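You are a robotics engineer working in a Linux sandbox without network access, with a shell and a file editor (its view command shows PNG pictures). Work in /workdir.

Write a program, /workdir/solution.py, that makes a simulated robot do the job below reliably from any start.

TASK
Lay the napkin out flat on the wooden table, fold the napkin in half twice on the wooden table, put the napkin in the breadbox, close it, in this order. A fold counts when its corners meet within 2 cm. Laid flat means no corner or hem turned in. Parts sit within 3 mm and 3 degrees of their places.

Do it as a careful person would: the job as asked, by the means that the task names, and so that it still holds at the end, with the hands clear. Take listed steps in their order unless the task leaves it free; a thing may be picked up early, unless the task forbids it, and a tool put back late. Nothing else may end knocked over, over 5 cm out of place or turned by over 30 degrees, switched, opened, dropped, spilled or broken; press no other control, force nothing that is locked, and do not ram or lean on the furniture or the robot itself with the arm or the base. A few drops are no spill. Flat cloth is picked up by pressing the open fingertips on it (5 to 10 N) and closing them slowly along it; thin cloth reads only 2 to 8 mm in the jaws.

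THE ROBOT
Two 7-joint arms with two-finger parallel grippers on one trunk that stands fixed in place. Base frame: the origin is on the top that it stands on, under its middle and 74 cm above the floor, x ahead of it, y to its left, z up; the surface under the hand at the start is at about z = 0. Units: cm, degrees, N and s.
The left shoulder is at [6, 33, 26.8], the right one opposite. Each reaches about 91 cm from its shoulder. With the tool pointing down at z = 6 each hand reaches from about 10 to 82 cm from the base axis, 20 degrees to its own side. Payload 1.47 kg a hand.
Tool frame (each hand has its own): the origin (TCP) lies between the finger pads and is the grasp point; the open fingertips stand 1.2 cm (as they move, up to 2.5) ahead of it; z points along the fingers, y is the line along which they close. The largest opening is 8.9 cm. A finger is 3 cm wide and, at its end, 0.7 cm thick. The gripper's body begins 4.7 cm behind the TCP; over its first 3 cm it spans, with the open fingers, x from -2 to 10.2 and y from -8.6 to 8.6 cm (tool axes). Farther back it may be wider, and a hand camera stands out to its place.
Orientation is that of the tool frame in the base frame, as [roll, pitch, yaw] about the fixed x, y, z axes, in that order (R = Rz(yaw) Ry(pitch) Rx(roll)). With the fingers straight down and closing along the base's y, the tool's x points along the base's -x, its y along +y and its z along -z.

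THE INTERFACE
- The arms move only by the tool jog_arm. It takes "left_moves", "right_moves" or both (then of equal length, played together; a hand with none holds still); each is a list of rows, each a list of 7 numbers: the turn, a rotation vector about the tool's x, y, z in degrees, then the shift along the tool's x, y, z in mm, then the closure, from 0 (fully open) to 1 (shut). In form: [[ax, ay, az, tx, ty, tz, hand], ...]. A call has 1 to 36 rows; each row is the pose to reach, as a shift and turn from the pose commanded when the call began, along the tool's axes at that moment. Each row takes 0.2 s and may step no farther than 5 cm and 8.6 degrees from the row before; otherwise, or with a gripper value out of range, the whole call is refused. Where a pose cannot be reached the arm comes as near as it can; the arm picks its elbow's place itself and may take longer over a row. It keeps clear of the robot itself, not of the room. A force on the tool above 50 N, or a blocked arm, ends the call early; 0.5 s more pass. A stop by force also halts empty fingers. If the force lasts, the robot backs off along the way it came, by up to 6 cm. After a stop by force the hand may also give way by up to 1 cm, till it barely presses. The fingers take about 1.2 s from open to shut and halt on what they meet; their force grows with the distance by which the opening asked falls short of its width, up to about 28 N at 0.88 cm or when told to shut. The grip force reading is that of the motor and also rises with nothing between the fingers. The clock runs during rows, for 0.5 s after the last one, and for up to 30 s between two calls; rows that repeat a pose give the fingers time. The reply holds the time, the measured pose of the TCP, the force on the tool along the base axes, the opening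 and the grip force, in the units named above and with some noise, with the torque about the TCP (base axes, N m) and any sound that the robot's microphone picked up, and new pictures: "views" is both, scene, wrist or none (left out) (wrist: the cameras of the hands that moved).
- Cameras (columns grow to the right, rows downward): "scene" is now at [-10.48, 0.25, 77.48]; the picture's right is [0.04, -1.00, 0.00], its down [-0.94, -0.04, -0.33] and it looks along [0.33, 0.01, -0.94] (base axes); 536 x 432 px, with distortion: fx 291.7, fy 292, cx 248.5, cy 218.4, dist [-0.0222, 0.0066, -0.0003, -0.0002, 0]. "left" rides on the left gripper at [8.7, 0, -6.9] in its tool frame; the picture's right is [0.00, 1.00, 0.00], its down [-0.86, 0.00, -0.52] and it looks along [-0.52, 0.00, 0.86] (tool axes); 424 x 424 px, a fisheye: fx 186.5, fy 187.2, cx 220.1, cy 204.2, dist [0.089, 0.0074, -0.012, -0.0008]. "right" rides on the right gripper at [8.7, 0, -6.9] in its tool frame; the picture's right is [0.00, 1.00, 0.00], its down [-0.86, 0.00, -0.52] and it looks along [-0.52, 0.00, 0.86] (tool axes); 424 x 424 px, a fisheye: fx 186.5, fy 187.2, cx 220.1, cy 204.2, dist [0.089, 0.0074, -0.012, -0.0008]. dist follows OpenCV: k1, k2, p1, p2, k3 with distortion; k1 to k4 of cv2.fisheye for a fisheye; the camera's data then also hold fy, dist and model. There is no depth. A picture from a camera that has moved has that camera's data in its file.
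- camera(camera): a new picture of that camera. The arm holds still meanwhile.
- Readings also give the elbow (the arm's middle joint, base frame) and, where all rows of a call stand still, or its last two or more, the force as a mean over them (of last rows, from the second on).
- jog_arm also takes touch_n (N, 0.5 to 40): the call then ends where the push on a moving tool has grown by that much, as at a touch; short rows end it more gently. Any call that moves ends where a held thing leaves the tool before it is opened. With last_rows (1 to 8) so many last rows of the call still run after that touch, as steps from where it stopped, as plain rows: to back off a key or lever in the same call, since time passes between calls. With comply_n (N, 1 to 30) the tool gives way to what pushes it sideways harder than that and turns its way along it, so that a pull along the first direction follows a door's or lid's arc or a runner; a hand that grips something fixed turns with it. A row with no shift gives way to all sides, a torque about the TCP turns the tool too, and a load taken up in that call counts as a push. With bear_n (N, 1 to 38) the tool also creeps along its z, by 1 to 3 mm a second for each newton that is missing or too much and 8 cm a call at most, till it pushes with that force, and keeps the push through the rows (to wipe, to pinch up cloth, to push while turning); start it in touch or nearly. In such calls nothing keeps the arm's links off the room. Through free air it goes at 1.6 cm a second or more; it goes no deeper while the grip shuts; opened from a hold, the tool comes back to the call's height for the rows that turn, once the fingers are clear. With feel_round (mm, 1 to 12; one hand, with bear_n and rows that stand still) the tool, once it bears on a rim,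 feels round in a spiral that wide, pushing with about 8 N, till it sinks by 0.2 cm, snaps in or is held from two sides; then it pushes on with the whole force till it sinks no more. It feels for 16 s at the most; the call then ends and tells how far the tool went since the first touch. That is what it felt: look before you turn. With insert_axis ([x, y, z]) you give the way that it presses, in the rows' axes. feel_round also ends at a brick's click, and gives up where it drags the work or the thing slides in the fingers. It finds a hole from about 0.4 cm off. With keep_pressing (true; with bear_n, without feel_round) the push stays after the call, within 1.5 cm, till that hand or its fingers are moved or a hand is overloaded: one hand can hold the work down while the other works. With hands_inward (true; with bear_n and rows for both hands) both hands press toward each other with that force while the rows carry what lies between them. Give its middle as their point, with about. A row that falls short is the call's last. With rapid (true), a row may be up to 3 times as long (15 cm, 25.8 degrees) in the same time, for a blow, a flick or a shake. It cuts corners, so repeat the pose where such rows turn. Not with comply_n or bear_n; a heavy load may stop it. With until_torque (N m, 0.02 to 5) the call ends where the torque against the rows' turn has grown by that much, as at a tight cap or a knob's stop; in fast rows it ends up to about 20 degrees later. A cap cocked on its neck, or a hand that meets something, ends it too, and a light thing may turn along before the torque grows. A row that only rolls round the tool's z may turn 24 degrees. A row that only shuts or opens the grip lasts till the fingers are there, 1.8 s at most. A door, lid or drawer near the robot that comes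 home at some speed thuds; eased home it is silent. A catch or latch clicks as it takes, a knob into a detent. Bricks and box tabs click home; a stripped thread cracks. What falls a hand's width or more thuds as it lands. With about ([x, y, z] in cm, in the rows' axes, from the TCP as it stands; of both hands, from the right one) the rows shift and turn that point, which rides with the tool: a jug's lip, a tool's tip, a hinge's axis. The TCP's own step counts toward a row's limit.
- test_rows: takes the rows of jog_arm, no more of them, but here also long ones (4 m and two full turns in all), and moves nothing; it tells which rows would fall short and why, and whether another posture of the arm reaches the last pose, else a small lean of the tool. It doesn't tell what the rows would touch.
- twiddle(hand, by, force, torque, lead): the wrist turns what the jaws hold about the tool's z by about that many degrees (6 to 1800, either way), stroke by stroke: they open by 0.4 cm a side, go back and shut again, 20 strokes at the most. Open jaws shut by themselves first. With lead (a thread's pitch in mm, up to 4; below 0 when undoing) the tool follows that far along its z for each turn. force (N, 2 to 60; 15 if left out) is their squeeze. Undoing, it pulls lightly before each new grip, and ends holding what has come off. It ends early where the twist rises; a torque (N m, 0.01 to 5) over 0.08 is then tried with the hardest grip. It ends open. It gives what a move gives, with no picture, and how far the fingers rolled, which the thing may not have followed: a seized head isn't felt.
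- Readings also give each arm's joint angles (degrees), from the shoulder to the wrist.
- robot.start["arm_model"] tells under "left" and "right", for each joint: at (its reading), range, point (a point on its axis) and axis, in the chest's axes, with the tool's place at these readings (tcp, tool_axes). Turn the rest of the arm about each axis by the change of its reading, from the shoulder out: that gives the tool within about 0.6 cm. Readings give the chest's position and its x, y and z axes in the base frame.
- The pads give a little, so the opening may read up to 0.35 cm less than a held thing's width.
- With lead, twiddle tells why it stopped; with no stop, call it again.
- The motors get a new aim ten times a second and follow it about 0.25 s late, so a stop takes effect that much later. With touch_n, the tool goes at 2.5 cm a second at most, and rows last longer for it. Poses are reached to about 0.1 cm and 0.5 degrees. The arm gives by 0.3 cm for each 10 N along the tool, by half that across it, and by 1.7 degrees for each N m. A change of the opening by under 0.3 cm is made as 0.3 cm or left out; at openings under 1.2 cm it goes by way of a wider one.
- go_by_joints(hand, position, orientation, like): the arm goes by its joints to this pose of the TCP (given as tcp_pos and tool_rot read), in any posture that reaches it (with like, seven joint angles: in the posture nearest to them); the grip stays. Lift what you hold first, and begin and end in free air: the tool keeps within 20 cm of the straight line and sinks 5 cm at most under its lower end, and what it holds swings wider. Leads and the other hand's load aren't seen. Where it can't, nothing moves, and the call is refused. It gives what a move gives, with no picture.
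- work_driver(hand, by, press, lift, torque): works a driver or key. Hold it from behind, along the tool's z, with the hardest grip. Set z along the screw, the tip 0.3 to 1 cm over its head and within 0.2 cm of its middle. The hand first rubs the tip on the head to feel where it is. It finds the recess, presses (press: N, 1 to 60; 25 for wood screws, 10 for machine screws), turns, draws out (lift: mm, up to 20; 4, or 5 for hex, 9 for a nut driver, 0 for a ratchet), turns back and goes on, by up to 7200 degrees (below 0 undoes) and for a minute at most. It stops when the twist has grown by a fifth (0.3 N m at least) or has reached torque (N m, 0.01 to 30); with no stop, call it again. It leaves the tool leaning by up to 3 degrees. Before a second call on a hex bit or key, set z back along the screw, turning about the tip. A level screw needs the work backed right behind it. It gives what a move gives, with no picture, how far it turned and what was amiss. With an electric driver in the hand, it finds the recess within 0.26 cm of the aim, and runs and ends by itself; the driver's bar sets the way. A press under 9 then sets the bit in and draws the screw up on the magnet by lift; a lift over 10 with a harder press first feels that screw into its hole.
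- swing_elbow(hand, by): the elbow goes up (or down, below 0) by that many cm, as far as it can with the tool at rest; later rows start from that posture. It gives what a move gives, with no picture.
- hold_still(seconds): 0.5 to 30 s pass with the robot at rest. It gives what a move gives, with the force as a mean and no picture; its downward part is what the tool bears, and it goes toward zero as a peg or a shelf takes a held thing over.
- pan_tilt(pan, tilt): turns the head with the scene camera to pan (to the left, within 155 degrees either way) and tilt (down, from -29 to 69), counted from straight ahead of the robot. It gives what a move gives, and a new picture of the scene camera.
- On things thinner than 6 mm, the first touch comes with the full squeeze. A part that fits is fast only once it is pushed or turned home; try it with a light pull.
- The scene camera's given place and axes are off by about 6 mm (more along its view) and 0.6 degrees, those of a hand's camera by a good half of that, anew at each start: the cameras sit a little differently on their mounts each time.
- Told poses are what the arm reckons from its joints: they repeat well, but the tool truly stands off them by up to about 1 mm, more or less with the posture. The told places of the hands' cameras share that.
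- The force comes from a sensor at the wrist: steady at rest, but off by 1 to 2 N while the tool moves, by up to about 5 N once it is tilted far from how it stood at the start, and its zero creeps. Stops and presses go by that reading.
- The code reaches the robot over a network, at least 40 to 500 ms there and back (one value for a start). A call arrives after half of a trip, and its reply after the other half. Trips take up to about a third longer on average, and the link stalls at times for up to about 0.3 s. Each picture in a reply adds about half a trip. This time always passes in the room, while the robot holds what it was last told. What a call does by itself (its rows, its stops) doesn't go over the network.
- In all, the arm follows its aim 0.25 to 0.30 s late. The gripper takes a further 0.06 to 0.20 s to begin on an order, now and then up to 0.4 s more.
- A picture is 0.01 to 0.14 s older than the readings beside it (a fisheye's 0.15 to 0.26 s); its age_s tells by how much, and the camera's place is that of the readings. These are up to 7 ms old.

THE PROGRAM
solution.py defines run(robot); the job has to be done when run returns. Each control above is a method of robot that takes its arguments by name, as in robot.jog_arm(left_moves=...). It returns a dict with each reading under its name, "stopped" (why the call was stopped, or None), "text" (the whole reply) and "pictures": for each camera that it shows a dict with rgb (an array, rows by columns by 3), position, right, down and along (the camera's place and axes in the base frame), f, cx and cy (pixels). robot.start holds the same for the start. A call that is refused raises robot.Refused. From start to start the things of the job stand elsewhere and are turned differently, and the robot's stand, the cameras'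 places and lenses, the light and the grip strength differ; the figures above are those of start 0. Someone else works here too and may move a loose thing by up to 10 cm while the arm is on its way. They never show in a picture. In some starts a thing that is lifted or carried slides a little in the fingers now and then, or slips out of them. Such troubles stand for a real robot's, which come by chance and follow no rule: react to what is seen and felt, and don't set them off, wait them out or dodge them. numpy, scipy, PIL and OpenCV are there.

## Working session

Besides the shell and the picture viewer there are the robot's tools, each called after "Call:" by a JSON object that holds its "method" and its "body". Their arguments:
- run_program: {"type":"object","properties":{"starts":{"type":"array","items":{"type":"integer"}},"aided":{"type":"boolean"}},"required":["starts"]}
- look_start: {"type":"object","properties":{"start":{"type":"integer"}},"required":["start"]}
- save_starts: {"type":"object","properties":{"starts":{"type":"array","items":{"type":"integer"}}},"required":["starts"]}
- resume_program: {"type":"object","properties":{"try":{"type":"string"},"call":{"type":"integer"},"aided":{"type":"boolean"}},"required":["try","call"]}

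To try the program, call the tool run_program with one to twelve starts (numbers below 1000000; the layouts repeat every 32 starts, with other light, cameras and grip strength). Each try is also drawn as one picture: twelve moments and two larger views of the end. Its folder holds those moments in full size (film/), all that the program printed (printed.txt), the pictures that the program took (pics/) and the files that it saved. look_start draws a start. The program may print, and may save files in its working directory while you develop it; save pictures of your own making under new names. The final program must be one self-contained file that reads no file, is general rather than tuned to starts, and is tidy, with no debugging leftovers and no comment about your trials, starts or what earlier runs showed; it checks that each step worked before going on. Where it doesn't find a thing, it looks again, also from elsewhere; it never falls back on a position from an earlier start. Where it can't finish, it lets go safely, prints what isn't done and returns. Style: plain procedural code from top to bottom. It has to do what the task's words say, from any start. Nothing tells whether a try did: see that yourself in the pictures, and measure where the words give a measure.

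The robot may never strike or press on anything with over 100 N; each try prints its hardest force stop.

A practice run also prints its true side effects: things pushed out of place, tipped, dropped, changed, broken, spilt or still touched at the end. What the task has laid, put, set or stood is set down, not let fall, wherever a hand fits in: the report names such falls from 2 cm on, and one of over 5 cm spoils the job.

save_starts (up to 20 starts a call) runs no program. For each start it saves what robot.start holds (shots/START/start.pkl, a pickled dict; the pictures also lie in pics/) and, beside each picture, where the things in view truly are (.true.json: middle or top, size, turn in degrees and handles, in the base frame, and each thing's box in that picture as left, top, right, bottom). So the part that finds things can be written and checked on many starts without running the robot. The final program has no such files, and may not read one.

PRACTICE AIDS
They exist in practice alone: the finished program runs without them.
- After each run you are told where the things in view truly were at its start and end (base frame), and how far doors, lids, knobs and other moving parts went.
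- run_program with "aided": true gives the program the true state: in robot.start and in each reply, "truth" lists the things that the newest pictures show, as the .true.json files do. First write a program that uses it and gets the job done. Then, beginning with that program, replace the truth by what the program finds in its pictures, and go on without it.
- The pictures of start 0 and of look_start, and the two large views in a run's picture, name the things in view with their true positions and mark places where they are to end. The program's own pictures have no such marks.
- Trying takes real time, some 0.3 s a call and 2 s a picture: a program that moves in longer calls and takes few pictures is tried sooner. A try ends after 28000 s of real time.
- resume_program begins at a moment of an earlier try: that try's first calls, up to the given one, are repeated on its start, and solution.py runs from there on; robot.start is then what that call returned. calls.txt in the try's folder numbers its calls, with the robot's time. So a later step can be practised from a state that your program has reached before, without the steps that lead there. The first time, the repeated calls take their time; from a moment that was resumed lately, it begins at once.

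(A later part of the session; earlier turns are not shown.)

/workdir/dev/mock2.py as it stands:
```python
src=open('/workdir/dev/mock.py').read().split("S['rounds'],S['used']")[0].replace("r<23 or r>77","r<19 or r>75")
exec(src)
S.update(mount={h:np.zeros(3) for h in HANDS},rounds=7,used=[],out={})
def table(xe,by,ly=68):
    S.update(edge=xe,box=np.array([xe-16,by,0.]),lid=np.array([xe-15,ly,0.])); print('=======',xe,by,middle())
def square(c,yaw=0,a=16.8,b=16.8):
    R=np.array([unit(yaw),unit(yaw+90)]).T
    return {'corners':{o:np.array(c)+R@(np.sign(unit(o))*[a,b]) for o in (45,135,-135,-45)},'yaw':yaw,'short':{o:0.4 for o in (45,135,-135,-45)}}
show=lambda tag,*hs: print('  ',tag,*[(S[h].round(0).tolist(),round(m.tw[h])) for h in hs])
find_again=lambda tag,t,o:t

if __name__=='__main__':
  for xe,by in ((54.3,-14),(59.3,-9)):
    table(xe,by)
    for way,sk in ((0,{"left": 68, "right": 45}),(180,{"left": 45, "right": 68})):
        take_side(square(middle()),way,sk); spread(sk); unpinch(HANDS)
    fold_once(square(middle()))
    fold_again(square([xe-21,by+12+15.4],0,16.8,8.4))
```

```bash
cd /workdir/dev; sed -n 900,1010p main.py; echo ------; cat vis.py vbox.py
```

```text
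    carry({h: at(S[h], on_rim - 1.2)}, 0.4, touch_n=3)
    show("touch", h)
    centre = S[h]
    for wide in (0.25, 0.55):
        rows = [[*wide * min(1, a / 360) * unit(a), 0, 2.4 * wide * unit(2.4 * a)[1], 0, 0] for a in range(0, 900, 45)] + [np.zeros(6)] * 2
        play({h: [at(centre + row, S[h][2]) for row in rows]}, bear_n=6)
        show("wiggled", h); log("   sunk", round(S[h][2] - on_rim, 2), "slid", round(slid, 2))
        if -1.2 < S[h][2] - on_rim < -0.55:
            break
    return -1.5 < S[h][2] - on_rim < -0.3


def close_box(tries=7):
    """Puts the lid on the box, until it is seen to sit in place."""
    for _ in range(tries):
        try:
            if in_box_axes(S["lid"][:2]) < SIDE + 6:
                set_lid_beside(take_lid())
                leave_lid()
            box = measure("box")
            low = take_lid()
            sunk = seat_lid(low)
            if not sunk:
                set_lid_beside(low)
            leave_lid()
            if sunk:
                miss = measure("lid") - box
                log("   seat", miss.round(2))
                if np.linalg.norm(miss[:2]) < 0.9 and abs(miss[2]) < 2.5 and miss[3] < 0.88 and np.linalg.norm(miss[4:]) < 1.1:
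                    return
        except Trouble as e:
            log("   TROUBLE:", e)
            if S["grip"]["left"] > 0.97:
                if width("left") > 2:
                    move({"left": at(S["left"], 3.5)}, 0.5, touch_n=3)
                leave_lid()
    raise Trouble("the lid would not sit on the box")


ROUNDS = 40
STEPS = ("laying the napkin flat", "the first fold", "the second fold", "putting it in the breadbox", "closing the breadbox")


def pairs():
    k = np.array(S["truth"]["napkin"]["own_corners"])
    return np.sort(np.linalg.norm(k[:, None] - k, axis=2)[np.triu_indices(4, 1)])


def run(robot):
    begin(robot)
    S.update(rounds=ROUNDS, real=2400, t0=time.time(), used=[], peek=True, second=5.4, out={}, done=0)
    try:
        survey_table()
        job()
    except Trouble as e:
        log("GAVE UP", e)
        print(f"Stopped, because {e}. Not done: {', '.join(STEPS[S['done']:])}.")
    try:
        recover()
        rise(18)
    except Trouble as e:
        print(f"The hands may not be clear, because {e}.")
    show("end")


def leeway():
    """How much is overlooked once there are few rounds left to start anew."""
    return np.interp(S["rounds"], [8, 16], [1.5, 0])


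def is_strip(r):
    across, along, more = r["sides"][[0, 2]], r["sides"][[1, 3]], leeway()
    return abs(r["yaw"] + SLANT) < 10 and np.abs(across - 17.1).max() < 0.72 + more and np.abs(along - 34.1).max() < 0.9 + more and r["dent"] < 1.1 + more


def fanned(r):
    """How far the layers stand out at the corner where the napkin's four corners lie; they are about twice as far apart."""
    log("   fanned", round(np.linalg.norm(np.maximum(r["sides"][2:] - 17.1, 0)) + max(0, r["short"][-45] - 0.5), 2))
    return np.linalg.norm(np.maximum(r["sides"][2:] - 17.1, 0)) + max(0, r["short"][-45] - 0.5)


def is_packet(r):
    return abs(r["yaw"]) < 25 and np.abs(r["sides"] - 17).max() < 1.3 + leeway() and r["dent"] < 1.6 + leeway() and fanned(r) < 0.9 + leeway()


def is_stowed(r):
    inside = in_box_axes(np.array(list(r["corners"].values()))).max() < SIDE / 2 - 0.2
    return inside and r["sides"].min() > 13 and fanned(r) < 1.15 + 2 * leeway()


def job():
    """Does the steps in their order and checks each; a fold that came out badly is opened and made anew."""
    steps = ((lambda r: lay_flat(), bool), (fold_once, is_strip), (fold_again, is_packet), (stow, is_stowed))
    r = None
    while S["done"] < len(steps):
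        step, check = steps[S["done"]]
        try:
            r = step(r)
            S["done"] = S["done"] + 1 if check(r) else 0
        except Trouble as e:
            log("   TROUBLE:", e)
            if S["done"] == 0:
                raise
            recover()
            S["rounds"] -= 1
            r = rectangle(find_napkin("again")["rim"])
            if not (S["done"] == 3 and S["rounds"] > -3 and is_packet(r) and in_box_axes(r["corners"][-45]) > SIDE / 2 + 1.5):
                S["done"] = 0
        log("DONE", S["done"])
    close_box()
    log("CLOSED")
------
RES = 0.2
X0, X1, Y0, Y1 = -24.0, 72.0, -50.0, 100.0
GX, GY = np.meshgrid(np.arange(X1, X0, -RES), np.arange(Y1, Y0, -RES), indexing="ij")


def project(pic, pts):
    d = np.asarray(pts, float) - pic["position"]
    x, y, z = d @ pic["right"], d @ pic["down"], d @ pic["along"]
    k = pic["dist"]
    if pic["model"] == "fisheye":
        r = np.hypot(x, y) + 1e-9
        th = np.arctan2(r, z)
        s = th * (1 + k[0] * th**2 + k[1] * th**4 + k[2] * th**6 + k[3] * th**8) / r
        a, b, ok = x * s, y * s, th < 1.06
    else:
        zz = np.maximum(z, 1e-3)
        x, y = x / zz, y / zz
        r2 = np.minimum(x * x + y * y, 4.0)
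        s = 1 + k[0] * r2 + k[1] * r2**2 + k[4] * r2**3
        a = x * s + 2 * k[2] * x * y + k[3] * (r2 + 2 * x * x)
        b = y * s + k[2] * (r2 + 2 * y * y) + 2 * k[3] * x * y
        ok = z > 1
    u, v = pic["f"] * a + pic["cx"], pic["fy"] * b + pic["cy"]
    h, w = pic["rgb"].shape[:2]
    return u, v, ok & (u > 1) & (u < w - 2) & (v > 1) & (v < h - 2)


def to_xy(cols_rows):
    p = np.asarray(cols_rows, float)
    return np.stack([X1 - p[..., 1] * RES, Y1 - p[..., 0] * RES], -1)


def to_px(xy):
    p = np.asarray(xy, float)
    return np.stack([(Y1 - p[..., 1]) / RES, (X1 - p[..., 0]) / RES], -1)


def sample(img, xy):
    p = to_px(xy).astype(np.float32)
    q = p.reshape(-1, 1, 2) if p.ndim != 3 else p
    return cv2.remap(img.astype(np.float32), q[..., 0], q[..., 1], cv2.INTER_LINEAR).reshape(p.shape[:-1])


def disc(cm):
    n = 2 * int(round(cm / RES)) + 1
    return cv2.getStructuringElement(cv2.MORPH_ELLIPSE, (n, n))


def own_hand(pic):
    """Pixels of a hand camera that show its own fingers or housing."""
    g = cv2.GaussianBlur(pic["rgb"].max(2).astype(np.float32), (0, 0), 0.8)
    hide = np.zeros(g.shape, np.uint8)
    if pic["model"] == "fisheye":
        hide[215:] = g[215:] < 0.36 * np.percentile(g[40:300, 100:330], 70)
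        hide = cv2.dilate(cv2.morphologyEx(hide, cv2.MORPH_OPEN, np.ones((5, 5), np.uint8)), np.ones((5, 5), np.uint8))
        hide[322:] = 1
    return hide


def top_view(pic, z=0.15):
    u, v, ok = project(pic, np.stack([GX, GY, np.full_like(GX, z)], -1))
    u, v = u.astype(np.float32), v.astype(np.float32)
    ok &= cv2.remap(own_hand(pic), u, v, cv2.INTER_NEAREST) == 0
    src = pic["rgb"].astype(np.float32)
    rgb = cv2.GaussianBlur(cv2.remap(cv2.GaussianBlur(src, (0, 0), 0.5), u, v, cv2.INTER_LINEAR), (0, 0), 0.7)
    log = np.log(rgb + 2)
    red, yellow = log[..., 0] - log[..., 1], log[..., 1] - log[..., 2]
    on = ok & (GX > -10) & (GX < 52) & (GY > -45) & (GY < 80)
    bright = on & (log[..., 1] > np.percentile(log[..., 1][on], 30))
    wood = bright & (yellow > np.percentile(yellow[bright], 80) - 0.1)
    wood &= red < np.percentile(red[wood], 30) + 0.06
    return {"rgb": rgb, "ok": ok, "red": red - np.median(red[wood]), "yellow": yellow - np.median(yellow[wood]), "light": log[..., 1] - np.median(log[..., 1][wood]), "eye": np.array(pic["position"])}


def cloth_mask(view):
    checks = (view["ok"] & (view["red"] > 0.36) & (view["yellow"] < -0.1 + 0.15 * view["red"])).astype(np.uint8)
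    checks = cv2.morphologyEx(checks, cv2.MORPH_OPEN, np.ones((2, 2), np.uint8))
    if checks.sum() < 30:
        return np.zeros_like(checks)
    near = cv2.dilate(checks, disc(3.0)) > 0
    inner = (cv2.dilate(checks, disc(1.0)) > 0) & (cv2.erode(near.astype(np.uint8), disc(3.0)) > 0) | (checks > 0)
    cloth = np.median(view["yellow"][inner])
    wood = (view["ok"] & ~near & (view["yellow"] > cloth + 0.06) & (view["red"] < 0.09)).astype(np.float32)
    level = (cloth + (cv2.GaussianBlur(view["yellow"] * wood, (0, 0), 12)) / (cv2.GaussianBlur(wood, (0, 0), 12) + 1e-3)) / 2
    mask = (view["ok"] & near & ((view["yellow"] < level) & (GX < S.get("edge", X1) - 0.4) | (checks > 0))).astype(np.uint8)
    mask = cv2.morphologyEx(cv2.morphologyEx(mask, cv2.MORPH_CLOSE, disc(0.4)), cv2.MORPH_OPEN, np.ones((3, 3), np.uint8))
    n, labels = cv2.connectedComponents(mask)
    best = np.argmax(np.bincount(labels[checks > 0], minlength=n)[1:]) + 1
    rim = max(cv2.findContours((labels == best).astype(np.uint8), cv2.RETR_EXTERNAL, cv2.CHAIN_APPROX_NONE)[0], key=len)
    return cv2.drawContours(np.zeros_like(mask), [rim], 0, 1, -1)


def outline(mask):
    """The mask's rim as points 0.2 cm apart, counterclockwise seen from above."""
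    rims = cv2.findContours(mask, cv2.RETR_EXTERNAL, cv2.CHAIN_APPROX_NONE)[0]
    if not rims:
        return np.zeros((0, 2))
    p = to_xy(max(rims, key=len)[:, 0])
    if np.sum(p[:, 0] * np.roll(p[:, 1], -1) - p[:, 1] * np.roll(p[:, 0], -1)) < 0:
        p = p[::-1]
    p = (p + np.roll(p, 1, 0) + np.roll(p, -1, 0)) / 3
    p = np.vstack([p, p[:1]])
    s = np.r_[0, np.cumsum(np.linalg.norm(np.diff(p, axis=0), axis=1))]
    t = np.arange(0, s[-1], 0.2)
    return np.stack([np.interp(t, s, p[:, 0]), np.interp(t, s, p[:, 1])], -1)


CHECK = 2.96


def weave(view, mask, centres, spread=1.5):
    """Direction (modulo 90 degrees) and strength of the check pattern round each centre."""
    off = np.stack(np.meshgrid(*[np.arange(-3.2, 3.3, 0.4)] * 2), -1).reshape(-1, 2)
    pts = centres[:, None] + off
    w = sample(cv2.erode(mask, disc(0.2)), pts) * np.exp(-(off**2).sum(1) / (2 * spread**2))
    val = np.minimum(sample(view["red"], pts), 0.7)
    total = w.sum(1, keepdims=True) + 1e-6
    val = (val - (val * w).sum(1, keepdims=True) / total) * w / total
    turns = np.arange(0, 180, 3.0)
    amp = np.abs(val @ np.exp(2j * np.pi / CHECK * off @ unit(turns)))
    both = np.sqrt(amp[:, :30] * amp[:, 30:]) + (amp[:, :30] + amp[:, 30:]) / 2
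    return turns[both.argmax(1)], both.max(1)


def survey(view, mask):
    """The rim with, for each point, its heading, its bend, and whether it runs along the weave as a hem does."""
    o = outline(mask)
    ahead, behind = np.roll(o, -6, 0) - o, o - np.roll(o, 6, 0)
    heading = np.degrees(np.arctan2(*(ahead + behind).T[::-1]))
    ahead, behind = np.roll(o, -12, 0) - np.roll(o, -2, 0), np.roll(o, 2, 0) - np.roll(o, 12, 0)
    bend = wrap(np.degrees(np.arctan2(*ahead.T[::-1]) - np.arctan2(*behind.T[::-1])))
    grain, strength = weave(view, mask, o + 1.3 * unit(heading + 90).T)
    seen = sample(cv2.erode(view["ok"].astype(np.uint8), disc(0.6)), o) > 0.5
    skew = wrap(heading - grain, 90)
    return {"rim": o, "heading": heading, "bend": bend, "skew": skew, "strength": strength, "seen": seen, "hem": seen & (np.abs(skew) < 17) & (strength > 0.06)}


def hem_from(sv, i, way):
    """Index of the farthest rim point up to which a hem runs from the corner i."""
    n = len(sv["rim"])
    end, misses = i, 0
    for k in range(6, min(190, n // 2)):
        j = (i + way * k) % n
        if sv["hem"][j]:
            end, misses = j, max(0, misses - 1)
        else:
            misses += 1
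        if misses > 11 or (k > 12 and abs(sv["bend"][j]) > 50):
            break
    return end


def tips(sv, least=50):
    """Convex points of the rim, each with the two hems that leave it."""
    b, o = sv["bend"], sv["rim"]
    found = []
    for i in np.flatnonzero((b > least) & sv["seen"]):
        if b[i] < np.roll(b, 10 - i)[:21].max():
            continue
        ends = [hem_from(sv, i, way) for way in (1, -1)]
        found.append({"i": i, "at": o[i], "bend": b[i], "ends": ends, "runs": [float(np.linalg.norm(o[j] - o[i])) for j in ends],
                      "out": angle(o[i] - (o[(i + 12) % len(o)] + o[i - 12]) / 2)})
    return found


SIDE, RIM, PLATE, KNOB = 24.0, 5.0, 1.2, 3.0


def brown_mask(view):
    cloth = cv2.dilate(cloth_mask(view), disc(0.4)) > 0
    brown = view["ok"] & ~cloth & (view["red"] > 0.035) & (view["red"] - 0.2 * view["light"] > 0.13) & (view["light"] < -0.1)
    return brown.astype(np.float32), view["ok"] & ~cloth


def find_square(view, top, near, within=12):
    """Best place of a brown square block of this height, as (score, [x, y, yaw]); the view is one of the table's plane."""
    tone = 4 * np.clip(view["red"], 0, 0.3) - 0.5 * np.clip(view["light"], -1.6, 0.3)
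    tone[view["yellow"] + view["red"] < -0.2] = 0
    tone[~brown_mask(view)[1]] = np.nan
    eye = view["eye"]
    along = np.linspace(-11, 11, 12)

    def score(centres, yaw):
        total = 0
        for k in range(4):
            n, t = unit(yaw + 90 * k), unit(yaw + 90 * k + 90)
            p = centres[:, None] + n * SIDE / 2 + along[:, None] * t
            z = np.where((eye[:2] - centres) @ n > SIDE / 2, 0, top)[:, None, None]
            p = eye[:2] + (p - eye[:2]) * eye[2] / (eye[2] - z)
            total = total + np.nan_to_num(np.clip(sample(tone, p - 0.7 * n) - sample(tone, p + 0.7 * n), -0.3, 0.6), nan=0.1).mean(1) / 4
        return total

    best = (0.0, np.r_[near[:2], 0.0])
    for reach, step, turns in ((within, 1.0, np.arange(-45, 45, 5.0)), (1, 0.2, np.arange(-4, 4.1, 1))):
        grid = best[1][:2] + np.stack(np.meshgrid(*[np.arange(-reach, reach + 0.01, step)] * 2), -1).reshape(-1, 2)
        for yaw in best[1][2] + turns:
            s = score(grid, yaw)
            if s.max() > best[0]:
                best = (float(s.max()), np.r_[grid[s.argmax()], wrap(yaw, 90)])
    return best


def find_knob(view, near=None, reach=14):
    """The grey spot with brown wood all round it, as (score, place)."""
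    def ring(img, inner, outer):
        kernel = disc(outer).astype(np.float32)
        if inner:
            m = int(round((outer - inner) / RES))
            kernel[m:-m, m:-m] -= disc(inner)
        return cv2.filter2D(img.astype(np.float32), -1, kernel / kernel.sum())
    brown, seen = brown_mask(view)
    grey = np.where(view["ok"], np.clip(-(view["red"] + 0.5 * view["yellow"]) * 5 + 0.2, 0, 1), 0)
    around = ring(brown, 2.6, 6.0) / (ring(view["ok"], 2.6, 6.0) + 0.05)
    score = ring(grey, 0, 1.6) * np.clip((around - 0.45) / 0.3, 0, 1)
    if near is not None:
        score = score * (np.hypot(GX - near[0], GY - near[1]) < reach)
    i = np.unravel_index(score.argmax(), score.shape)
    w = grey * (np.hypot(GX - GX[i], GY - GY[i]) < 2.4) + 1e-12
    return float(score[i]), np.array([(GX * w).sum(), (GY * w).sum()]) / w.sum()


def far_edge(view, y0, y1):
    """Where the table ends between these two y, or None."""
    cols = (GY[0] > y0) & (GY[0] < y1)
    bare = view["ok"] & (cloth_mask(view) == 0)
    step = 0
    for level in (view["light"], 2 * view["yellow"]):
        level = np.where(bare, level, np.nan)[:, cols]
        step = step + np.nan_to_num(np.minimum(np.abs(np.roll(level, -4, 0) - np.roll(level, 4, 0)), 0.6)).mean(1) * (GX[:, 0] > 40)
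    w = np.maximum(step - 0.6 * step.max(), 0) * (np.abs(GX[:, 0] - GX[step.argmax(), 0]) < 2)
    return float(w @ GX[:, 0] / w.sum()) if step.max() > 0.15 else None


def fit_square(pic, centre, yaw, z):
    """Fits a square's top to its edges in the picture: x, y, yaw, height and the slopes along x and y, or None."""
    logs = np.log(cv2.GaussianBlur(pic["rgb"].astype(np.float32), (0, 0), 0.7) + 2)
    tone = 3 * (logs[..., 0] - logs[..., 1]) - logs[..., 1]
    tone[cv2.dilate(own_hand(pic), np.ones((3, 3), np.uint8)) > 0] = np.nan
    eye = np.array(pic["position"])
    fit = np.array([*centre, yaw, z, 0.0, 0.0])
    for reach in (2.4, 1.2, 0.8, 0.8):
        d = np.linspace(-reach, reach, 49)
        rows, gaps, sides = [], [], []
        for k in range(4):
            n, t = unit(fit[2] + 90 * k), unit(fit[2] + 90 * k + 90)
            for s in np.linspace(-10.5, 10.5, 22):
                p = n * (SIDE / 2 + d[:, None, None]) + t * (s + np.linspace(-0.4, 0.4, 5)[:, None])
                u, v, ok = project(pic, np.dstack([p + fit[:2], fit[3] + p @ np.radians(fit[4:])]))
                line = np.where(ok, cv2.remap(tone, u.astype(np.float32), v.astype(np.float32), cv2.INTER_LINEAR), np.nan).mean(1)
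                lo, hi = np.flatnonzero(np.r_[True, np.isnan(line[:24])])[-1], 24 + np.flatnonzero(np.r_[np.isnan(line[24:]), True])[0]
                if lo > 19 or hi < 30:
                    continue
                rise = line[lo:hi] - line[hi - 3:hi].mean()
                inside = np.flatnonzero(rise > 0.45)
                if len(inside) < 3 or inside[-1] > len(rise) - 5:
                    continue
                j = inside[-1] + np.argmax(rise[inside[-1]:] < 0.3)
                edge = np.interp(0.3, rise[[j, j - 1]], d[lo:hi][[j, j - 1]])
                p = n * SIDE / 2 + t * s
                lever = n @ (p + fit[:2] - eye[:2]) / (eye[2] - fit[3])
                weight = 1 / (1 + max(lever, 0.5) ** 2)
                rows.append(weight * np.array([*n, -np.radians(s), lever, *(lever * np.radians(p))]))
                gaps.append(weight * edge)
                sides.append(k)
        if np.sum(np.bincount(sides, minlength=4) >= 5) < 3:
            return None
        rows, gaps, w = np.array(rows), np.array(gaps), np.ones(len(gaps))
        prior = np.diag([0, 0, 0, 0.05, 0.015, 0.015]) * (reach / 0.8) ** 2
        for _ in range(6):
            step = np.linalg.lstsq(np.vstack([rows * w[:, None], prior]), np.r_[gaps * w, prior @ (np.r_[fit[:3], z, 0, 0] - fit)], rcond=None)[0]
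            miss = np.abs(gaps - rows @ step)
            w = 1 / np.sqrt(1 + (miss / (2 * np.median(miss) + 0.005)) ** 2)
        fit = fit + step
    return fit if np.median(miss) < 0.05 else None


def mount_error(pic):
    """How far a hand camera truly sits from its told place (right, down, along), from the outlines of its own open fingertips."""
    edges = [((x, 4.44, 1.2), (0, -0.7, 0.7)) for x in np.linspace(-1.1, 1.0, 8)]
    edges += [((1.5, y, 1.2), (0.7, 0, 0.7)) for y in np.linspace(4.65, 4.95, 8)]
    edges += [((1.5, 5.14, z), (0.4, 0.9, 0)) for z in np.linspace(0.2, 0.9, 8)]
    at, out = (np.vstack([a, a * [1, -1, 1]]) for a in np.array(edges).transpose(1, 0, 2))
    tool = np.array([[0, 1, 0], [-0.856, 0, -0.517], [-0.517, 0, 0.856]])
    lens = {**pic, "position": np.zeros(3), "right": np.eye(3)[0], "down": np.eye(3)[1], "along": np.eye(3)[2]}
    grey = np.minimum(pic["rgb"].max(2), np.percentile(pic["rgb"].max(2)[230:270, 180:260], 30)).astype(np.float32)
    best = np.zeros(3)
    for reach, gap, blur in ((1.4, 0.2, 1.5), (0.3, 0.1, 1.0), (0.08, 0.1, 1.0)):
        img = cv2.GaussianBlur(grey, (0, 0), blur)
        grid = best + np.stack(np.meshgrid(*[np.linspace(-reach, reach, 15)] * 3), -1).reshape(-1, 3)
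        score = 0
        for side in (1, -1):
            u, v, _ = project(lens, (at + side * gap * out - [8.7, 0, -6.9]) @ tool.T - grid[:, None])
            score = score + side * cv2.remap(img, u.astype(np.float32), v.astype(np.float32), cv2.INTER_LINEAR).mean(1)
        best = grid[score.argmax()]
    return best - MOUNT_BIAS, score.max() / grey.max()


MOUNT_BIAS = np.array([0.02, -0.19, 0.42])


def corrected(pic, error):
    return {**pic, "position": np.array(pic["position"]) + error @ np.array([pic["right"], pic["down"], pic["along"]])}
```

```bash
cd /workdir/dev; grep -n "def stow" -A22 main_v11.py; grep -n "def spread" -A32 main_v11.py | tail -12; grep -n "def leave" -A8 main_v11.py; cat edit.py; cat mock9.py; nproc
```

```text
795:def stow(r):
796-    """Lifts the folded napkin and draws it into the box over the far rim."""
797-    take_flap(r)
798-    (mid, line, _), stage, hang = span(), held_line(0.1), S["root"] + 4.5
799-    box, yaw = S["box"][:2], S["box"][2]
800-    past = lambda s, z: stage(box + s * unit(yaw), z, yaw + 90)
801-    beyond = max(19, S["edge"] + 3 - box[0])
802-    carry(together(stage(mid - 8 * unit(line + 90), hang, line), stage([box[0] + beyond, mid[1]], hang + 1, 90), past(beyond, hang + 1), past(beyond, hang + 1)), 2.5); state("Ch")
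803-    raise_elbows(HANDS)
804-    carry(together(past(beyond, 11), past(11.6, 10.5), past(7.5, 9.5), past(3, 5), past(-5, 3.9)), 2); state("Cd")
805-    leave(yaw + 180, 16.3 - S["root"], 2.0, 0.6, 35)
806-    go("left", P(box - [4, 0], 19, 0), 0)
807-    pic = picture("left", "Cend"); state("Ce", False); lid_truth()
808-    return rectangle(outline(cloth_mask(top_view(pic, 1.0))))
809-
810-
811-def in_box_axes(xy):
812-    """How far from the box's middle, by the larger of the two ways along its walls."""
813-    return np.abs((xy - S["box"][:2]) @ unit(S["box"][2] + np.array([0, 90]))).max(-1)
814-
815-
816-def measure(name):
817-    """The top of the box or lid as fit_square gives it, seen from straight above."""
377-    path = ((0, 34.5), (0.08, 32.5), (0.22, 29.5), (0.53, 20), (0.84, 9)) if side > 0 else ((0, 25), (0.22, 17), (0.7, 8))
378-    carry(together(*[stage(hang + (end - hang) * t, z, 1) for t, z in path], stage(end - [1.3 * side, 0], 5, 1, 0.2), stage(end, 3.4, 1, 0)), 3)
379-    show("down", *HANDS)
380-    unpinch(HANDS)
381-
382-
383-def corner_near(rim, guess, out, span=7.0):
384-    """Where the two edges that leave a corner meet, or None if they aren't seen."""
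385-    normals, levels = [], []
386-    for side in (1, -1):
387-        t, n = unit(out + 180 + 45 * side), unit(out - 45 * side)
388-        s, d = (rim - guess) @ t, (rim - guess) @ n
734:def leave(way, tall, opening, floor=0.0, down=18):
735-    """Lets go of a ridge and lays it over this way with the back finger, like a flap, down to this slope."""
736-    let_go(HANDS, opening)
737-    arc = [(0, tall)] + [(opening / 2 - 0.1 + tall * c, tall * s) for c, s in map(unit, np.linspace(80, down, 4))]
738-    move({h: [at(off(S[h], along * unit(way)), floor + 2.35 + z) for along, z in arc + [(arc[-1][0], 8.5)]] for h in HANDS}, 1.5)
739-
740-
741-def state(tag, new=True):
742-    if S.get("peek"):
--
849:def leave_lid():
850-    S["lid"][:2] = S["left"][:2]
851-    let_go(["left"], 6.5)
852-    move({"left": shifted("left", dz=6)})
853-
854-
855-def push_lid_aside():
856-    """Slides the lid to the left, to make room for the napkin."""
857-    rise()
import re
class Src:
    def __init__(s,f): s.f=f; s.t=open(f).read()
    def put(s,name,new):
        m=re.search(r'^def %s\(.*?(?=^def |^[A-Z]+[A-Z, ]* = |\Z)'%name,s.t,re.S|re.M); assert m,name
        s.t=s.t[:m.start()]+new.strip('\n')+('\n\n\n' if new.strip() else '')+s.t[m.end():]
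    def sub(s,a,b):
        assert a in s.t,a
        s.t=s.t.replace(a,b)
    def save(s): open(s.f,'w').write(s.t.rstrip('\n')+'\n')
exec(open('/workdir/dev/mock2.py').read().split("if __name__")[0])
log=lambda *a: None if 'press' in a[0] or 'hem?' in a[0] or a[0].startswith('  ') else print(*a)
state=lambda tag,*a: show(tag,*HANDS)
S.update(out={},second=5.4,leans="right",rounds=20)
m.pic=L('048_start28/k129_u08.pkl')['pic']; V=top_view(m.pic)
take_middle=(lambda f: lambda r: (lambda: None)() or _tm(r))(0); _tm=lambda r: descend(reach_over({h:((r["corners"][45*s]+r["corners"][135*s])/2-[0,1.7*s],90) for h,s in SIDES},5.2))
def overview(tag,xy,z):
    rise(); park_right(); go('left',P(xy,z,0),0); return {**OV,'view':V}
for xe,by in ((54.3,-14),(59.3,-9),(59.3,-19),(54.3,-9)):
    table(xe,by); rise(); park_right()
    r=square(middle(),0,17.1,17.1); r['sides']=np.full(4,34.); print(lies_well(r))
    OV=square(np.array([0.6*xe-0.9,max(27,by+39)])+6.3*unit(-34),-34,8.6,17.1)
    r=fold_once({**r,'view':V})
    OV=square([xe-11,max(15,by+30)],0,8.6,8.6)
    r=fold_again(r); stow(r)
2
```

```bash
cd /workdir; ls | head -30; ls -d tries/05[2-7]* 2>/dev/null | head -50; for d in $(find . -maxdepth 2 -type d -name '05[0-7]_*' | sort); do if grep -q "== C" $d/log.txt 2>/dev/null; then echo $d; grep -E "== (Be|Cp|Ch|Cd|Ce)|root" $d/log.txt | cut -c1-200; fi; done
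```

```text
dev
pics
runs
shots
solution.py
start0
./runs/050_start0
  == Be call 122 w 8.88 8.88 k0 [39.7 23.1  0.1] rel0 [[3.9, 0.4, 0.1], [5.2, 0.0, 0.6], [7.3, -3.1, 0.2]] top 2.5 max 7.9
  == Cp call 133 w 0.81 0.73 k0 [39.8 23.1  0.1] rel0 [[4.0, 0.3, 0.0], [6.2, -1.0, 0.0], [7.4, -3.0, 0.1]] top 2.3 max 8.0
./runs/051_start1
  == Be call 310 w 8.84 8.87 k0 [52.2 20.5  0.5] rel0 [[-1.4, 0.9, -0.1], [-0.5, 0.8, 0.1], [0.1, 0.5, -0.4]] top 2.0 max 1.7
  == Cp call 318 w 0.41 0.0 k0 [54.2 18.8  0.1] rel0 [[-3.2, 2.6, 0.6], [-2.3, 2.4, 0.8], [-1.6, 2.2, 0.0]] top 1.8 max 4.2
  == Cp call 332 w 0.53 0.2 k0 [54.  19.5  0.1] rel0 [[-3.3, 2.7, 0.6], [-2.3, 2.4, 0.9], [-1.6, 2.2, 0.0]] top 2.3 max 4.3
  == Cd call 338 w 0.2 0.2 k0 [52.9 -8.7  0.8] rel0 [[-3.3, 3.7, 0.5], [-1.6, 3.2, 1.5], [-0.6, 3.3, -0.1]] top 2.7 max 5.0
  == Ce call 344 w 8.87 8.84 k0 [52.9 -8.4  0.8] rel0 [[-3.4, 3.7, 0.5], [-1.7, 3.2, 1.4], [-0.7, 3.3, -0.1]] top 2.4 max 5.0
./runs/051_start10
  == Be call 148 w 8.9 8.9 k0 [53.2 21.3  0.5] rel0 [[-0.6, -0.7, 0.2], [-2.1, 0.5, -0.2], [-0.6, 0.5, -0.3]] top 1.9 max 2.2
  == Cp call 156 w 0.64 0.51 k0 [53.2 21.3  0.5] rel0 [[-0.5, -0.9, 0.2], [-2.1, 0.4, -0.2], [-0.6, 0.5, -0.2]] top 1.7 max 2.1
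  == Cd call 162 w 0.16 0.26 k0 [53.1 -5.2  0.8] rel0 [[-0.9, -2.8, 0.1], [-3.0, -0.2, 0.2], [-0.5, -0.1, 0.0]] top 2.2 max 3.3
  == Ce call 168 w 8.9 8.83 k0 [53.1 -4.9  0.8] rel0 [[-0.9, -2.7, 0.1], [-3.0, -0.2, 0.2], [-0.5, -0.1, 0.0]] top 2.2 max 3.3
./runs/051_start2
  == Be call 159 w 8.89 8.89 k0 [46.3 21.3  0.1] rel0 [[3.2, -3.7, 0.0], [2.2, 0.8, 0.2], [1.8, 0.3, 0.0]] top 2.0 max 4.9
  == Cp call 167 w 0.0 0.49 k0 [46.1 21.2  0.1] rel0 [[3.3, -3.7, 0.0], [1.9, 0.6, 0.3], [1.7, 0.2, 0.0]] top 1.7 max 5.0
  == Cp call 181 w 0.0 0.53 k0 [47.  21.5  0.1] rel0 [[3.1, -3.8, 0.0], [1.9, 0.4, 0.3], [1.6, 0.1, 0.0]] top 1.8 max 4.9
  == Cp call 195 w 0.38 0.53 k0 [47.7 21.3  0.1] rel0 [[2.9, -3.9, 0.0], [2.0, -0.3, 0.4], [1.5, -0.1, 0.0]] top 2.2 max 4.9
  == Cd call 201 w 0.21 0.28 k0 [43.8 -4.   0.7] rel0 [[3.4, -1.8, 0.0], [3.7, -2.2, 0.3], [1.3, 0.0, 0.0]] top 2.7 max 4.3
  == Ce call 207 w 8.89 8.89 k0 [43.9 -3.9  0.7] rel0 [[3.3, -1.7, 0.0], [3.6, -2.1, 0.3], [1.2, 0.0, 0.0]] top 2.6 max 4.2
./runs/051_start3
  == Be call 169 w 8.89 8.85 k0 [50.2 26.8  0.1] rel0 [[-0.8, -2.8, 0.0], [-1.2, 0.6, 0.1], [-1.4, 0.6, 0.1]] top 2.3 max 3.5
  == Cp call 177 w 0.72 0.0 k0 [50.1 27.1  0.1] rel0 [[-0.7, -2.9, 0.0], [-0.9, 0.1, 0.2], [-1.4, 0.5, 0.1]] top 2.3 max 3.5
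  == Cp call 191 w 0.53 0.61 k0 [49.8 27.8  0.1] rel0 [[-0.6, -2.9, 0.0], [-0.2, -0.5, 0.2], [-1.4, 0.4, 0.1]] top 2.0 max 3.4
  == Cp call 208 w 0.19 0.65 k0 [48.2 28.5  0.1] rel0 [[-0.2, -2.7, 0.0], [0.3, -1.1, 0.3], [-1.4, 0.2, 0.1]] top 2.5 max 3.1
  == Cd call 214 w 0.19 0.19 k0 [46.8  0.4  0.7] rel0 [[1.0, -1.8, 0.0], [-0.8, -1.6, 0.6], [-2.0, 0.5, 0.3]] top 2.7 max 3.8
  == Ce call 220 w 8.89 8.89 k0 [46.8  0.6  0.7] rel0 [[1.0, -1.8, 0.0], [-0.9, -1.4, 0.6], [-2.2, 0.6, 0.2]] top 2.7 max 4.0
./runs/051_start7
  == Be call 320 w 8.84 8.89 k0 [52.8 21.1  1. ] rel0 [[-0.7, 0.1, -0.9], [-1.9, 1.5, -0.9], [-0.3, 0.1, -0.5]] top 1.9 max 2.6
  == Cp call 328 w 0.81 0.29 k0 [52.5 21.2  0.9] rel0 [[-0.7, 0.1, -0.8], [-1.9, 1.5, -0.8], [-0.3, 0.1, -0.5]] top 1.5 max 2.5
./runs/051_start9
  == Be call 257 w 8.88 8.88 k0 [52.9 15.7  0.1] rel0 [[-1.2, 0.4, 0.0], [-0.6, -0.7, 0.0], [0.2, -0.3, 0.0]] top 1.5 max 1.6
  == Cp call 265 w 0.0 0.33 k0 [52.7 15.8  0.1] rel0 [[-1.1, 0.3, 0.0], [-0.4, -0.8, 0.0], [0.2, -0.4, 0.0]] top 1.5 max 1.5
  == Cp call 279 w 0.56 0.33 k0 [52.5 16.6  0.1] rel0 [[-1.1, 0.3, 0.0], [-0.4, -0.8, 0.0], [0.2, -0.3, 0.0]] top 1.5 max 1.4
  == Cp call 296 w 0.0 0.33 k0 [51.8 14.8  0.1] rel0 [[-0.9, 0.2, 0.0], [-0.2, -0.8, 0.0], [0.9, -1.8, 0.0]] top 1.7 max 2.7
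  == Cp call 310 w 0.07 0.4 k0 [52.8 14.1  0.1] rel0 [[-0.8, 0.3, 0.0], [-0.2, -0.8, 0.0], [0.8, -1.8, 0.1]] top 1.8 max 2.6
./runs/052_start0
  == Be call 67 w 8.88 8.85 k0 [45.7  0.4  0.6] rel0 [[3.0, 1.2, -0.4], [3.7, 1.2, -0.5], [-4.4, 7.3, -0.1]] top 2.1 max 10.1
   root 14.6
  == Cp call 77 w 0.31 0.31 k0 [45.3 -0.1  0.6] rel0 [[3.0, 1.2, -0.4], [3.8, 1.1, -0.5], [-4.1, 7.7, 0.1]] top 2.6 max 10.3
  == Ch call 80 w 0.28 0.31 k0 [44.6  1.1  1.5] rel0 [[1.6, 0.3, -1.0], [2.3, 0.2, -1.4], [-0.4, -1.5, 1.2]] top 18.6 max 4.1
  == Cd call 82 w 0.28 0.36 k0 [44.9 -5.9  0.7] rel0 [[1.3, 1.7, 0.0], [1.3, 2.4, 0.0], [0.2, -1.3, 0.0]] top 4.0 max 3.9
  == Ce call 88 w 8.88 8.88 k0 [44.9 -6.   0.7] rel0 [[1.3, 1.6, 0.0], [1.4, 2.1, 0.0], [0.2, -1.3, 0.0]] top 2.6 max 3.6
./runs/053_start0
  == Be call 58 w 8.88 8.88 k0 [52.1  8.   0.1] rel0 [[-0.3, -0.2, 0.1], [0.0, -0.7, 0.1], [-1.5, -0.6, 0.0]] top 1.5 max 1.6
   root 13.92
  == Cp call 69 w 0.31 0.73 k0 [52.5  8.3  0.1] rel0 [[-0.2, -0.1, 0.2], [-0.7, -1.2, 0.1], [-1.5, -0.6, 0.0]] top 2.2 max 1.6
  == Ch call 71 w 0.28 0.56 k0 [ 56.6 -21.2   0.1] rel0 [[0.8, 1.2, 0.4], [0.5, 0.1, 1.3], [-0.5, 0.2, 0.6]] top 18.2 max 1.7
  == Cd call 73 w 0.28 0.59 k0 [ 48.8 -20.8   0.8] rel0 [[-0.3, 0.4, 0.1], [-0.7, -0.5, 0.3], [-0.3, 0.0, -0.1]] top 3.5 max 1.0
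  == Ce call 80 w 8.88 8.85 k0 [ 48.8 -20.8   0.8] rel0 [[-0.3, 0.5, 0.1], [-0.7, -0.5, 0.2], [-0.3, 0.0, -0.1]] top 2.4 max 1.1
./runs/054_start0
  == Be call 229 w 8.68 8.88 k0 [50.7  7.4  0.1] rel0 [[1.1, 0.9, 0.1], [0.9, 0.1, 0.0], [1.4, 0.5, 0.0]] top 2.1 max 1.5
   root 13.95
  == Cp call 240 w 0.56 0.56 k0 [50.6  7.4  0.1] rel0 [[1.0, 0.8, 0.1], [0.9, 0.0, 0.0], [1.3, 0.5, 0.0]] top 2.6 max 1.4
  == Ch call 242 w 0.48 0.36 k0 [ 56.2 -20.3   0.8] rel0 [[2.0, -0.5, 1.0], [0.8, -0.6, 0.3], [0.0, -0.3, 0.1]] top 18.8 max 2.3
  == Cd call 244 w 0.48 0.36 k0 [ 48.5 -20.9   0.7] rel0 [[-1.0, 0.4, 0.4], [-0.2, -0.2, 0.1], [0.1, -0.1, 0.1]] top 3.7 max 1.2
  == Ce call 251 w 8.85 8.88 k0 [ 48.5 -20.9   0.7] rel0 [[-1.0, 0.4, 0.4], [-0.2, -0.2, 0.1], [0.1, -0.1, 0.1]] top 2.4 max 1.2
./runs/054_start14
  == Be call 191 w 8.88 8.88 k0 [50.4  5.1  0.6] rel0 [[0.5, 0.2, -0.3], [0.4, 0.4, -0.5], [0.5, 0.5, -0.5]] top 2.2 max 0.9
   root 13.63
  == Cp call 201 w 0.65 1.05 k0 [50.8  5.4  0.7] rel0 [[0.4, 0.0, -0.4], [0.2, 0.2, -0.5], [0.3, 0.3, -0.6]] top 2.9 max 0.7
  == Ch call 203 w 0.59 1.05 k0 [ 59.  -24.2   2.3] rel0 [[-0.9, 3.1, -2.1], [-1.7, 3.1, -1.8], [-3.0, 0.7, -1.7]] top 19.1 max 4.0
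  == Cd call 205 w 0.59 1.05 k0 [ 47.3 -25.1   0.9] rel0 [[2.1, 3.3, 1.8], [2.1, 2.7, 1.2], [1.7, 0.5, -0.2]] top 4.1 max 4.3
  == Ce call 212 w 8.88 8.88 k0 [ 47.3 -25.1   0.9] rel0 [[2.1, 3.3, 1.8], [2.1, 2.7, 1.2], [1.7, 0.5, -0.2]] top 2.7 max 4.3
./runs/054_start15
  == Be call 219 w 8.88 8.88 k0 [51.4  8.4  0.1] rel0 [[-0.6, -0.2, 0.0], [-0.1, 0.5, 0.0], [1.7, 2.8, 0.0]] top 2.6 max 3.8
   root 14.62
  == Cp call 230 w 1.0 0.68 k0 [51.4  8.   0.1] rel0 [[-0.6, -0.2, 0.0], [-0.1, 0.4, 0.0], [1.8, 2.8, 0.0]] top 2.3 max 3.8
  == Ch call 232 w 0.32 0.19 k0 [ 57.4 -21.2   4.1] rel0 [[-0.3, 0.2, -2.4], [0.3, 0.4, -2.4], [2.0, 3.0, -2.8]] top 19.3 max 4.6
  == Cd call 234 w 0.32 0.19 k0 [ 47.1 -22.5   0.7] rel0 [[0.9, 0.7, 0.0], [0.6, 1.0, 0.1], [2.3, 3.5, 0.4]] top 3.6 max 4.2
  == Ce call 241 w 8.83 8.88 k0 [ 46.9 -22.4   0.7] rel0 [[1.1, 0.6, 0.0], [0.8, 0.9, 0.1], [2.5, 3.6, 0.2]] top 2.5 max 4.4
./runs/054_start16
  == Be call 174 w 8.87 8.83 k0 [50.9 12.   0.1] rel0 [[0.7, 1.1, 0.0], [1.3, 0.7, 0.0], [1.3, 1.1, 0.6]] top 2.0 max 1.8
   root 14.17
  == Cp call 186 w 0.53 0.65 k0 [50.8 11.9  0.1] rel0 [[0.7, 1.1, 0.0], [1.4, 0.7, 0.0], [1.4, 1.1, 0.6]] top 2.6 max 1.9
  == Ch call 188 w 0.43 0.37 k0 [ 57.6 -19.7   3.9] rel0 [[1.8, 1.5, -0.7], [1.6, 3.3, -1.5], [1.6, 4.2, -0.8]] top 18.9 max 4.6
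  == Cd call 190 w 0.43 0.37 k0 [ 45.3 -19.8   0.7] rel0 [[1.2, 0.9, 0.2], [1.4, 2.4, 0.1], [1.5, 2.6, 0.6]] top 3.7 max 3.1
  == Ce call 197 w 8.83 8.87 k0 [ 45.4 -19.8   0.7] rel0 [[1.2, 0.9, 0.2], [1.7, 2.5, 0.1], [1.6, 2.8, 0.8]] top 2.6 max 3.3
./runs/054_start18
  == Be call 173 w 8.88 8.88 k0 [56.6 12.3  0.1] rel0 [[0.5, 0.0, 0.1], [0.1, -0.3, 0.2], [-0.4, 0.6, 1.2]] top 1.5 max 1.5
   root 13.62
  == Cp call 184 w 0.59 0.53 k0 [56.5 12.4  0.1] rel0 [[0.6, 0.0, 0.1], [0.1, -0.4, 0.2], [-0.3, 0.6, 1.2]] top 2.5 max 1.5
  == Ch call 186 w 0.33 0.36 k0 [ 62.3 -14.8   0.2] rel0 [[0.4, -0.1, -0.2], [0.9, -0.4, 0.3], [1.4, -1.1, 2.3]] top 18.4 max 2.9
  == Cd call 188 w 0.33 0.36 k0 [ 53.8 -14.9   0.7] rel0 [[0.4, 0.0, 0.1], [0.1, -0.2, 0.1], [-2.9, -0.3, 0.9]] top 3.8 max 3.4
  == Ce call 195 w 6.44 8.84 k0 [ 53.8 -14.9   0.7] rel0 [[0.4, 0.0, 0.1], [0.1, -0.2, 0.1], [-2.9, -0.3, 0.9]] top 2.4 max 3.4
./runs/054_start21
  == Be call 208 w 8.88 8.88 k0 [51.2  7.8  0.1] rel0 [[1.0, 0.1, 0.6], [2.6, -1.3, 0.0], [-0.4, -2.4, 0.0]] top 1.8 max 3.2
   root 15.35
  == Cp call 220 w 0.31 0.92 k0 [51.3  7.8  0.1] rel0 [[1.0, 0.1, 0.7], [2.6, -1.4, 0.0], [-0.4, -2.4, 0.0]] top 2.4 max 3.2
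  == Ch call 222 w 0.28 0.81 k0 [ 56.1 -23.5   2.8] rel0 [[3.2, -2.2, 2.0], [2.8, -3.2, -0.8], [1.4, -2.7, 2.1]] top 19.7 max 4.4
  == Cd call 224 w 0.28 0.81 k0 [ 49.4 -24.2   0.7] rel0 [[-1.4, 0.2, 0.6], [0.0, -2.1, 2.2], [-1.6, -2.9, 0.1]] top 3.3 max 3.3
  == Ce call 231 w 8.88 8.88 k0 [ 48.8 -24.4   0.7] rel0 [[-1.4, 0.2, 0.3], [0.6, -2.2, 0.9], [-1.5, -2.9, 0.0]] top 2.6 max 3.3
./runs/054_start8
  == Be call 205 w 8.88 8.84 k0 [56.9 13.5  0.5] rel0 [[0.1, 0.3, 0.6], [-1.4, -0.9, -0.4], [0.2, 0.0, -0.1]] top 2.1 max 2.2
   root 13.99
  == Cp call 216 w 0.32 1.12 k0 [56.9 13.6  0.5] rel0 [[0.2, 0.4, 0.6], [-1.4, -0.9, -0.4], [0.1, -0.1, -0.1]] top 2.5 max 2.3
  == Ch call 218 w 0.32 1.08 k0 [ 63.8 -16.    2.3] rel0 [[1.5, 1.0, -0.1], [-0.9, 2.1, -1.3], [0.1, 0.0, -0.9]] top 18.6 max 2.9
  == Cd call 220 w 0.32 1.08 k0 [ 53.3 -15.8   1.2] rel0 [[0.1, 0.4, 0.6], [0.4, 0.0, -0.3], [0.3, -0.4, -0.1]] top 3.6 max 1.1
  == Ce call 227 w 8.88 8.84 k0 [ 53.3 -15.8   1.3] rel0 [[-0.5, 0.4, 0.7], [0.4, 0.0, -0.4], [0.4, -0.4, -0.1]] top 2.1 max 1.5
./runs/055_start0
  == Be call 59 w 8.88 8.88 k0 [52.   8.4  0.1] rel0 [[-0.1, -0.4, 0.1], [0.0, -0.7, 0.1], [-1.1, 0.0, 0.0]] top 1.8 max 1.3
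  == Cp call 67 w 0.59 0.53 k0 [51.4  8.9  0.1] rel0 [[-0.2, 0.0, 0.1], [-3.0, -1.0, 0.6], [-1.1, -0.2, 0.0]] top 2.1 max 3.2
  == Ch call 69 w 0.28 0.2 k0 [45.6 -4.4  2.5] rel0 [[-9.7, -5.5, 4.1], [-12.9, -17.7, 11.8], [-3.0, 0.3, -1.8]] top 18.9 max 24.9
  == Cd call 71 w 0.28 0.2 k0 [45.8 -3.2  1.7] rel0 [[-11.0, -6.5, -0.3], [-5.2, -18.8, -1.0], [-2.7, -0.7, -1.0]] top 6.9 max 19.5
  == Ce call 81 w 8.85 8.85 k0 [49.5 -4.7  0.8] rel0 [[-12.4, -4.6, 0.4], [-2.9, -16.6, 0.3], [-2.2, -0.2, -0.1]] top 6.0 max 16.9
./runs/056_start0
  == Be call 51 w 8.85 8.88 k0 [50.5  7.9  0.1] rel0 [[-0.2, -0.2, 0.1], [-0.1, -0.7, 0.1], [-1.5, -0.2, 0.0]] top 2.2 max 1.5
  == Cp call 59 w 0.67 0.48 k0 [46.6  8.1  0.2] rel0 [[0.0, -0.1, 0.5], [0.1, -0.7, 0.7], [2.0, 1.0, 0.1]] top 2.7 max 2.6
  == Ch call 65 w 0.67 0.48 k0 [ 30.8 -21.3  19.3] rel0 [[0.0, -0.2, 0.5], [0.1, -0.8, 0.7], [1.6, 1.3, 0.9]] top 21.5 max 2.6
  == Cd call 67 w 0.67 0.48 k0 [ 42.2 -21.2   1.2] rel0 [[0.0, -0.2, 0.5], [0.1, -0.8, 0.7], [1.9, 2.0, 1.1]] top 3.4 max 3.4
  == Ce call 74 w 8.85 8.88 k0 [ 45.7 -20.6   0.7] rel0 [[0.5, -0.5, 0.8], [0.6, -1.1, 1.0], [-0.2, 0.4, 0.0]] top 3.0 max 2.0
  == Cp call 84 w 0.53 1.2 k0 [ 43.7 -20.8   1.4] rel0 [[0.1, -0.4, 0.3], [-0.8, -1.1, 2.1], [1.0, 0.9, -0.8]] top 3.5 max 4.0
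  == Ch call 90 w 0.48 1.15 k0 [ 44.8 -20.8   1.1] rel0 [[-13.6, -0.4, 19.6], [-14.5, -0.8, 21.8], [-0.3, 0.4, -0.4]] top 22.9 max 26.4
  == Cd call 93 w 0.48 1.15 k0 [ 45.9 -20.9   0.7] rel0 [[-2.5, -0.2, 1.0], [-3.2, -0.6, 3.2], [-1.3, 0.7, 0.0]] top 3.9 max 4.6
  == Ce call 100 w 8.85 8.88 k0 [ 45.9 -21.1   0.7] rel0 [[0.0, -0.3, 0.0], [-0.1, -0.5, 0.1], [-1.1, 1.0, 0.0]] top 2.8 max 1.8
./runs/057_start39
  == Be call 181 w 7.71 8.88 k0 [55.6  8.5  1. ] rel0 [[0.5, -0.8, -0.7], [0.6, -0.2, -0.9], [-1.4, -0.6, -0.8]] top 2.2 max 2.0
   root 14.13
  == Cp call 193 w 0.72 1.11 k0 [55.9  8.6  0.9] rel0 [[0.4, -0.8, -0.6], [0.4, -0.2, -0.8], [-1.6, -0.7, -0.7]] top 2.6 max 2.1
  == Ch call 195 w 0.24 1.08 k0 [ 66.  -20.8   3.7] rel0 [[-0.8, -0.6, -0.8], [-0.5, -1.4, -0.9], [-1.0, -1.1, 0.8]] top 20.2 max 1.8
  == Cd call 197 w 0.24 1.08 k0 [ 42.7 -20.7   2. ] rel0 [[0.4, 0.8, 0.3], [8.3, -1.2, -1.0], [6.5, -1.4, -1.0]] top 4.0 max 8.4
  == Ce call 204 w 6.72 8.88 k0 [ 38.1 -22.9   2.1] rel0 [[0.9, 0.7, -0.1], [8.7, -2.2, -1.0], [6.9, -2.2, -1.0]] top 4.4 max 9.0
```

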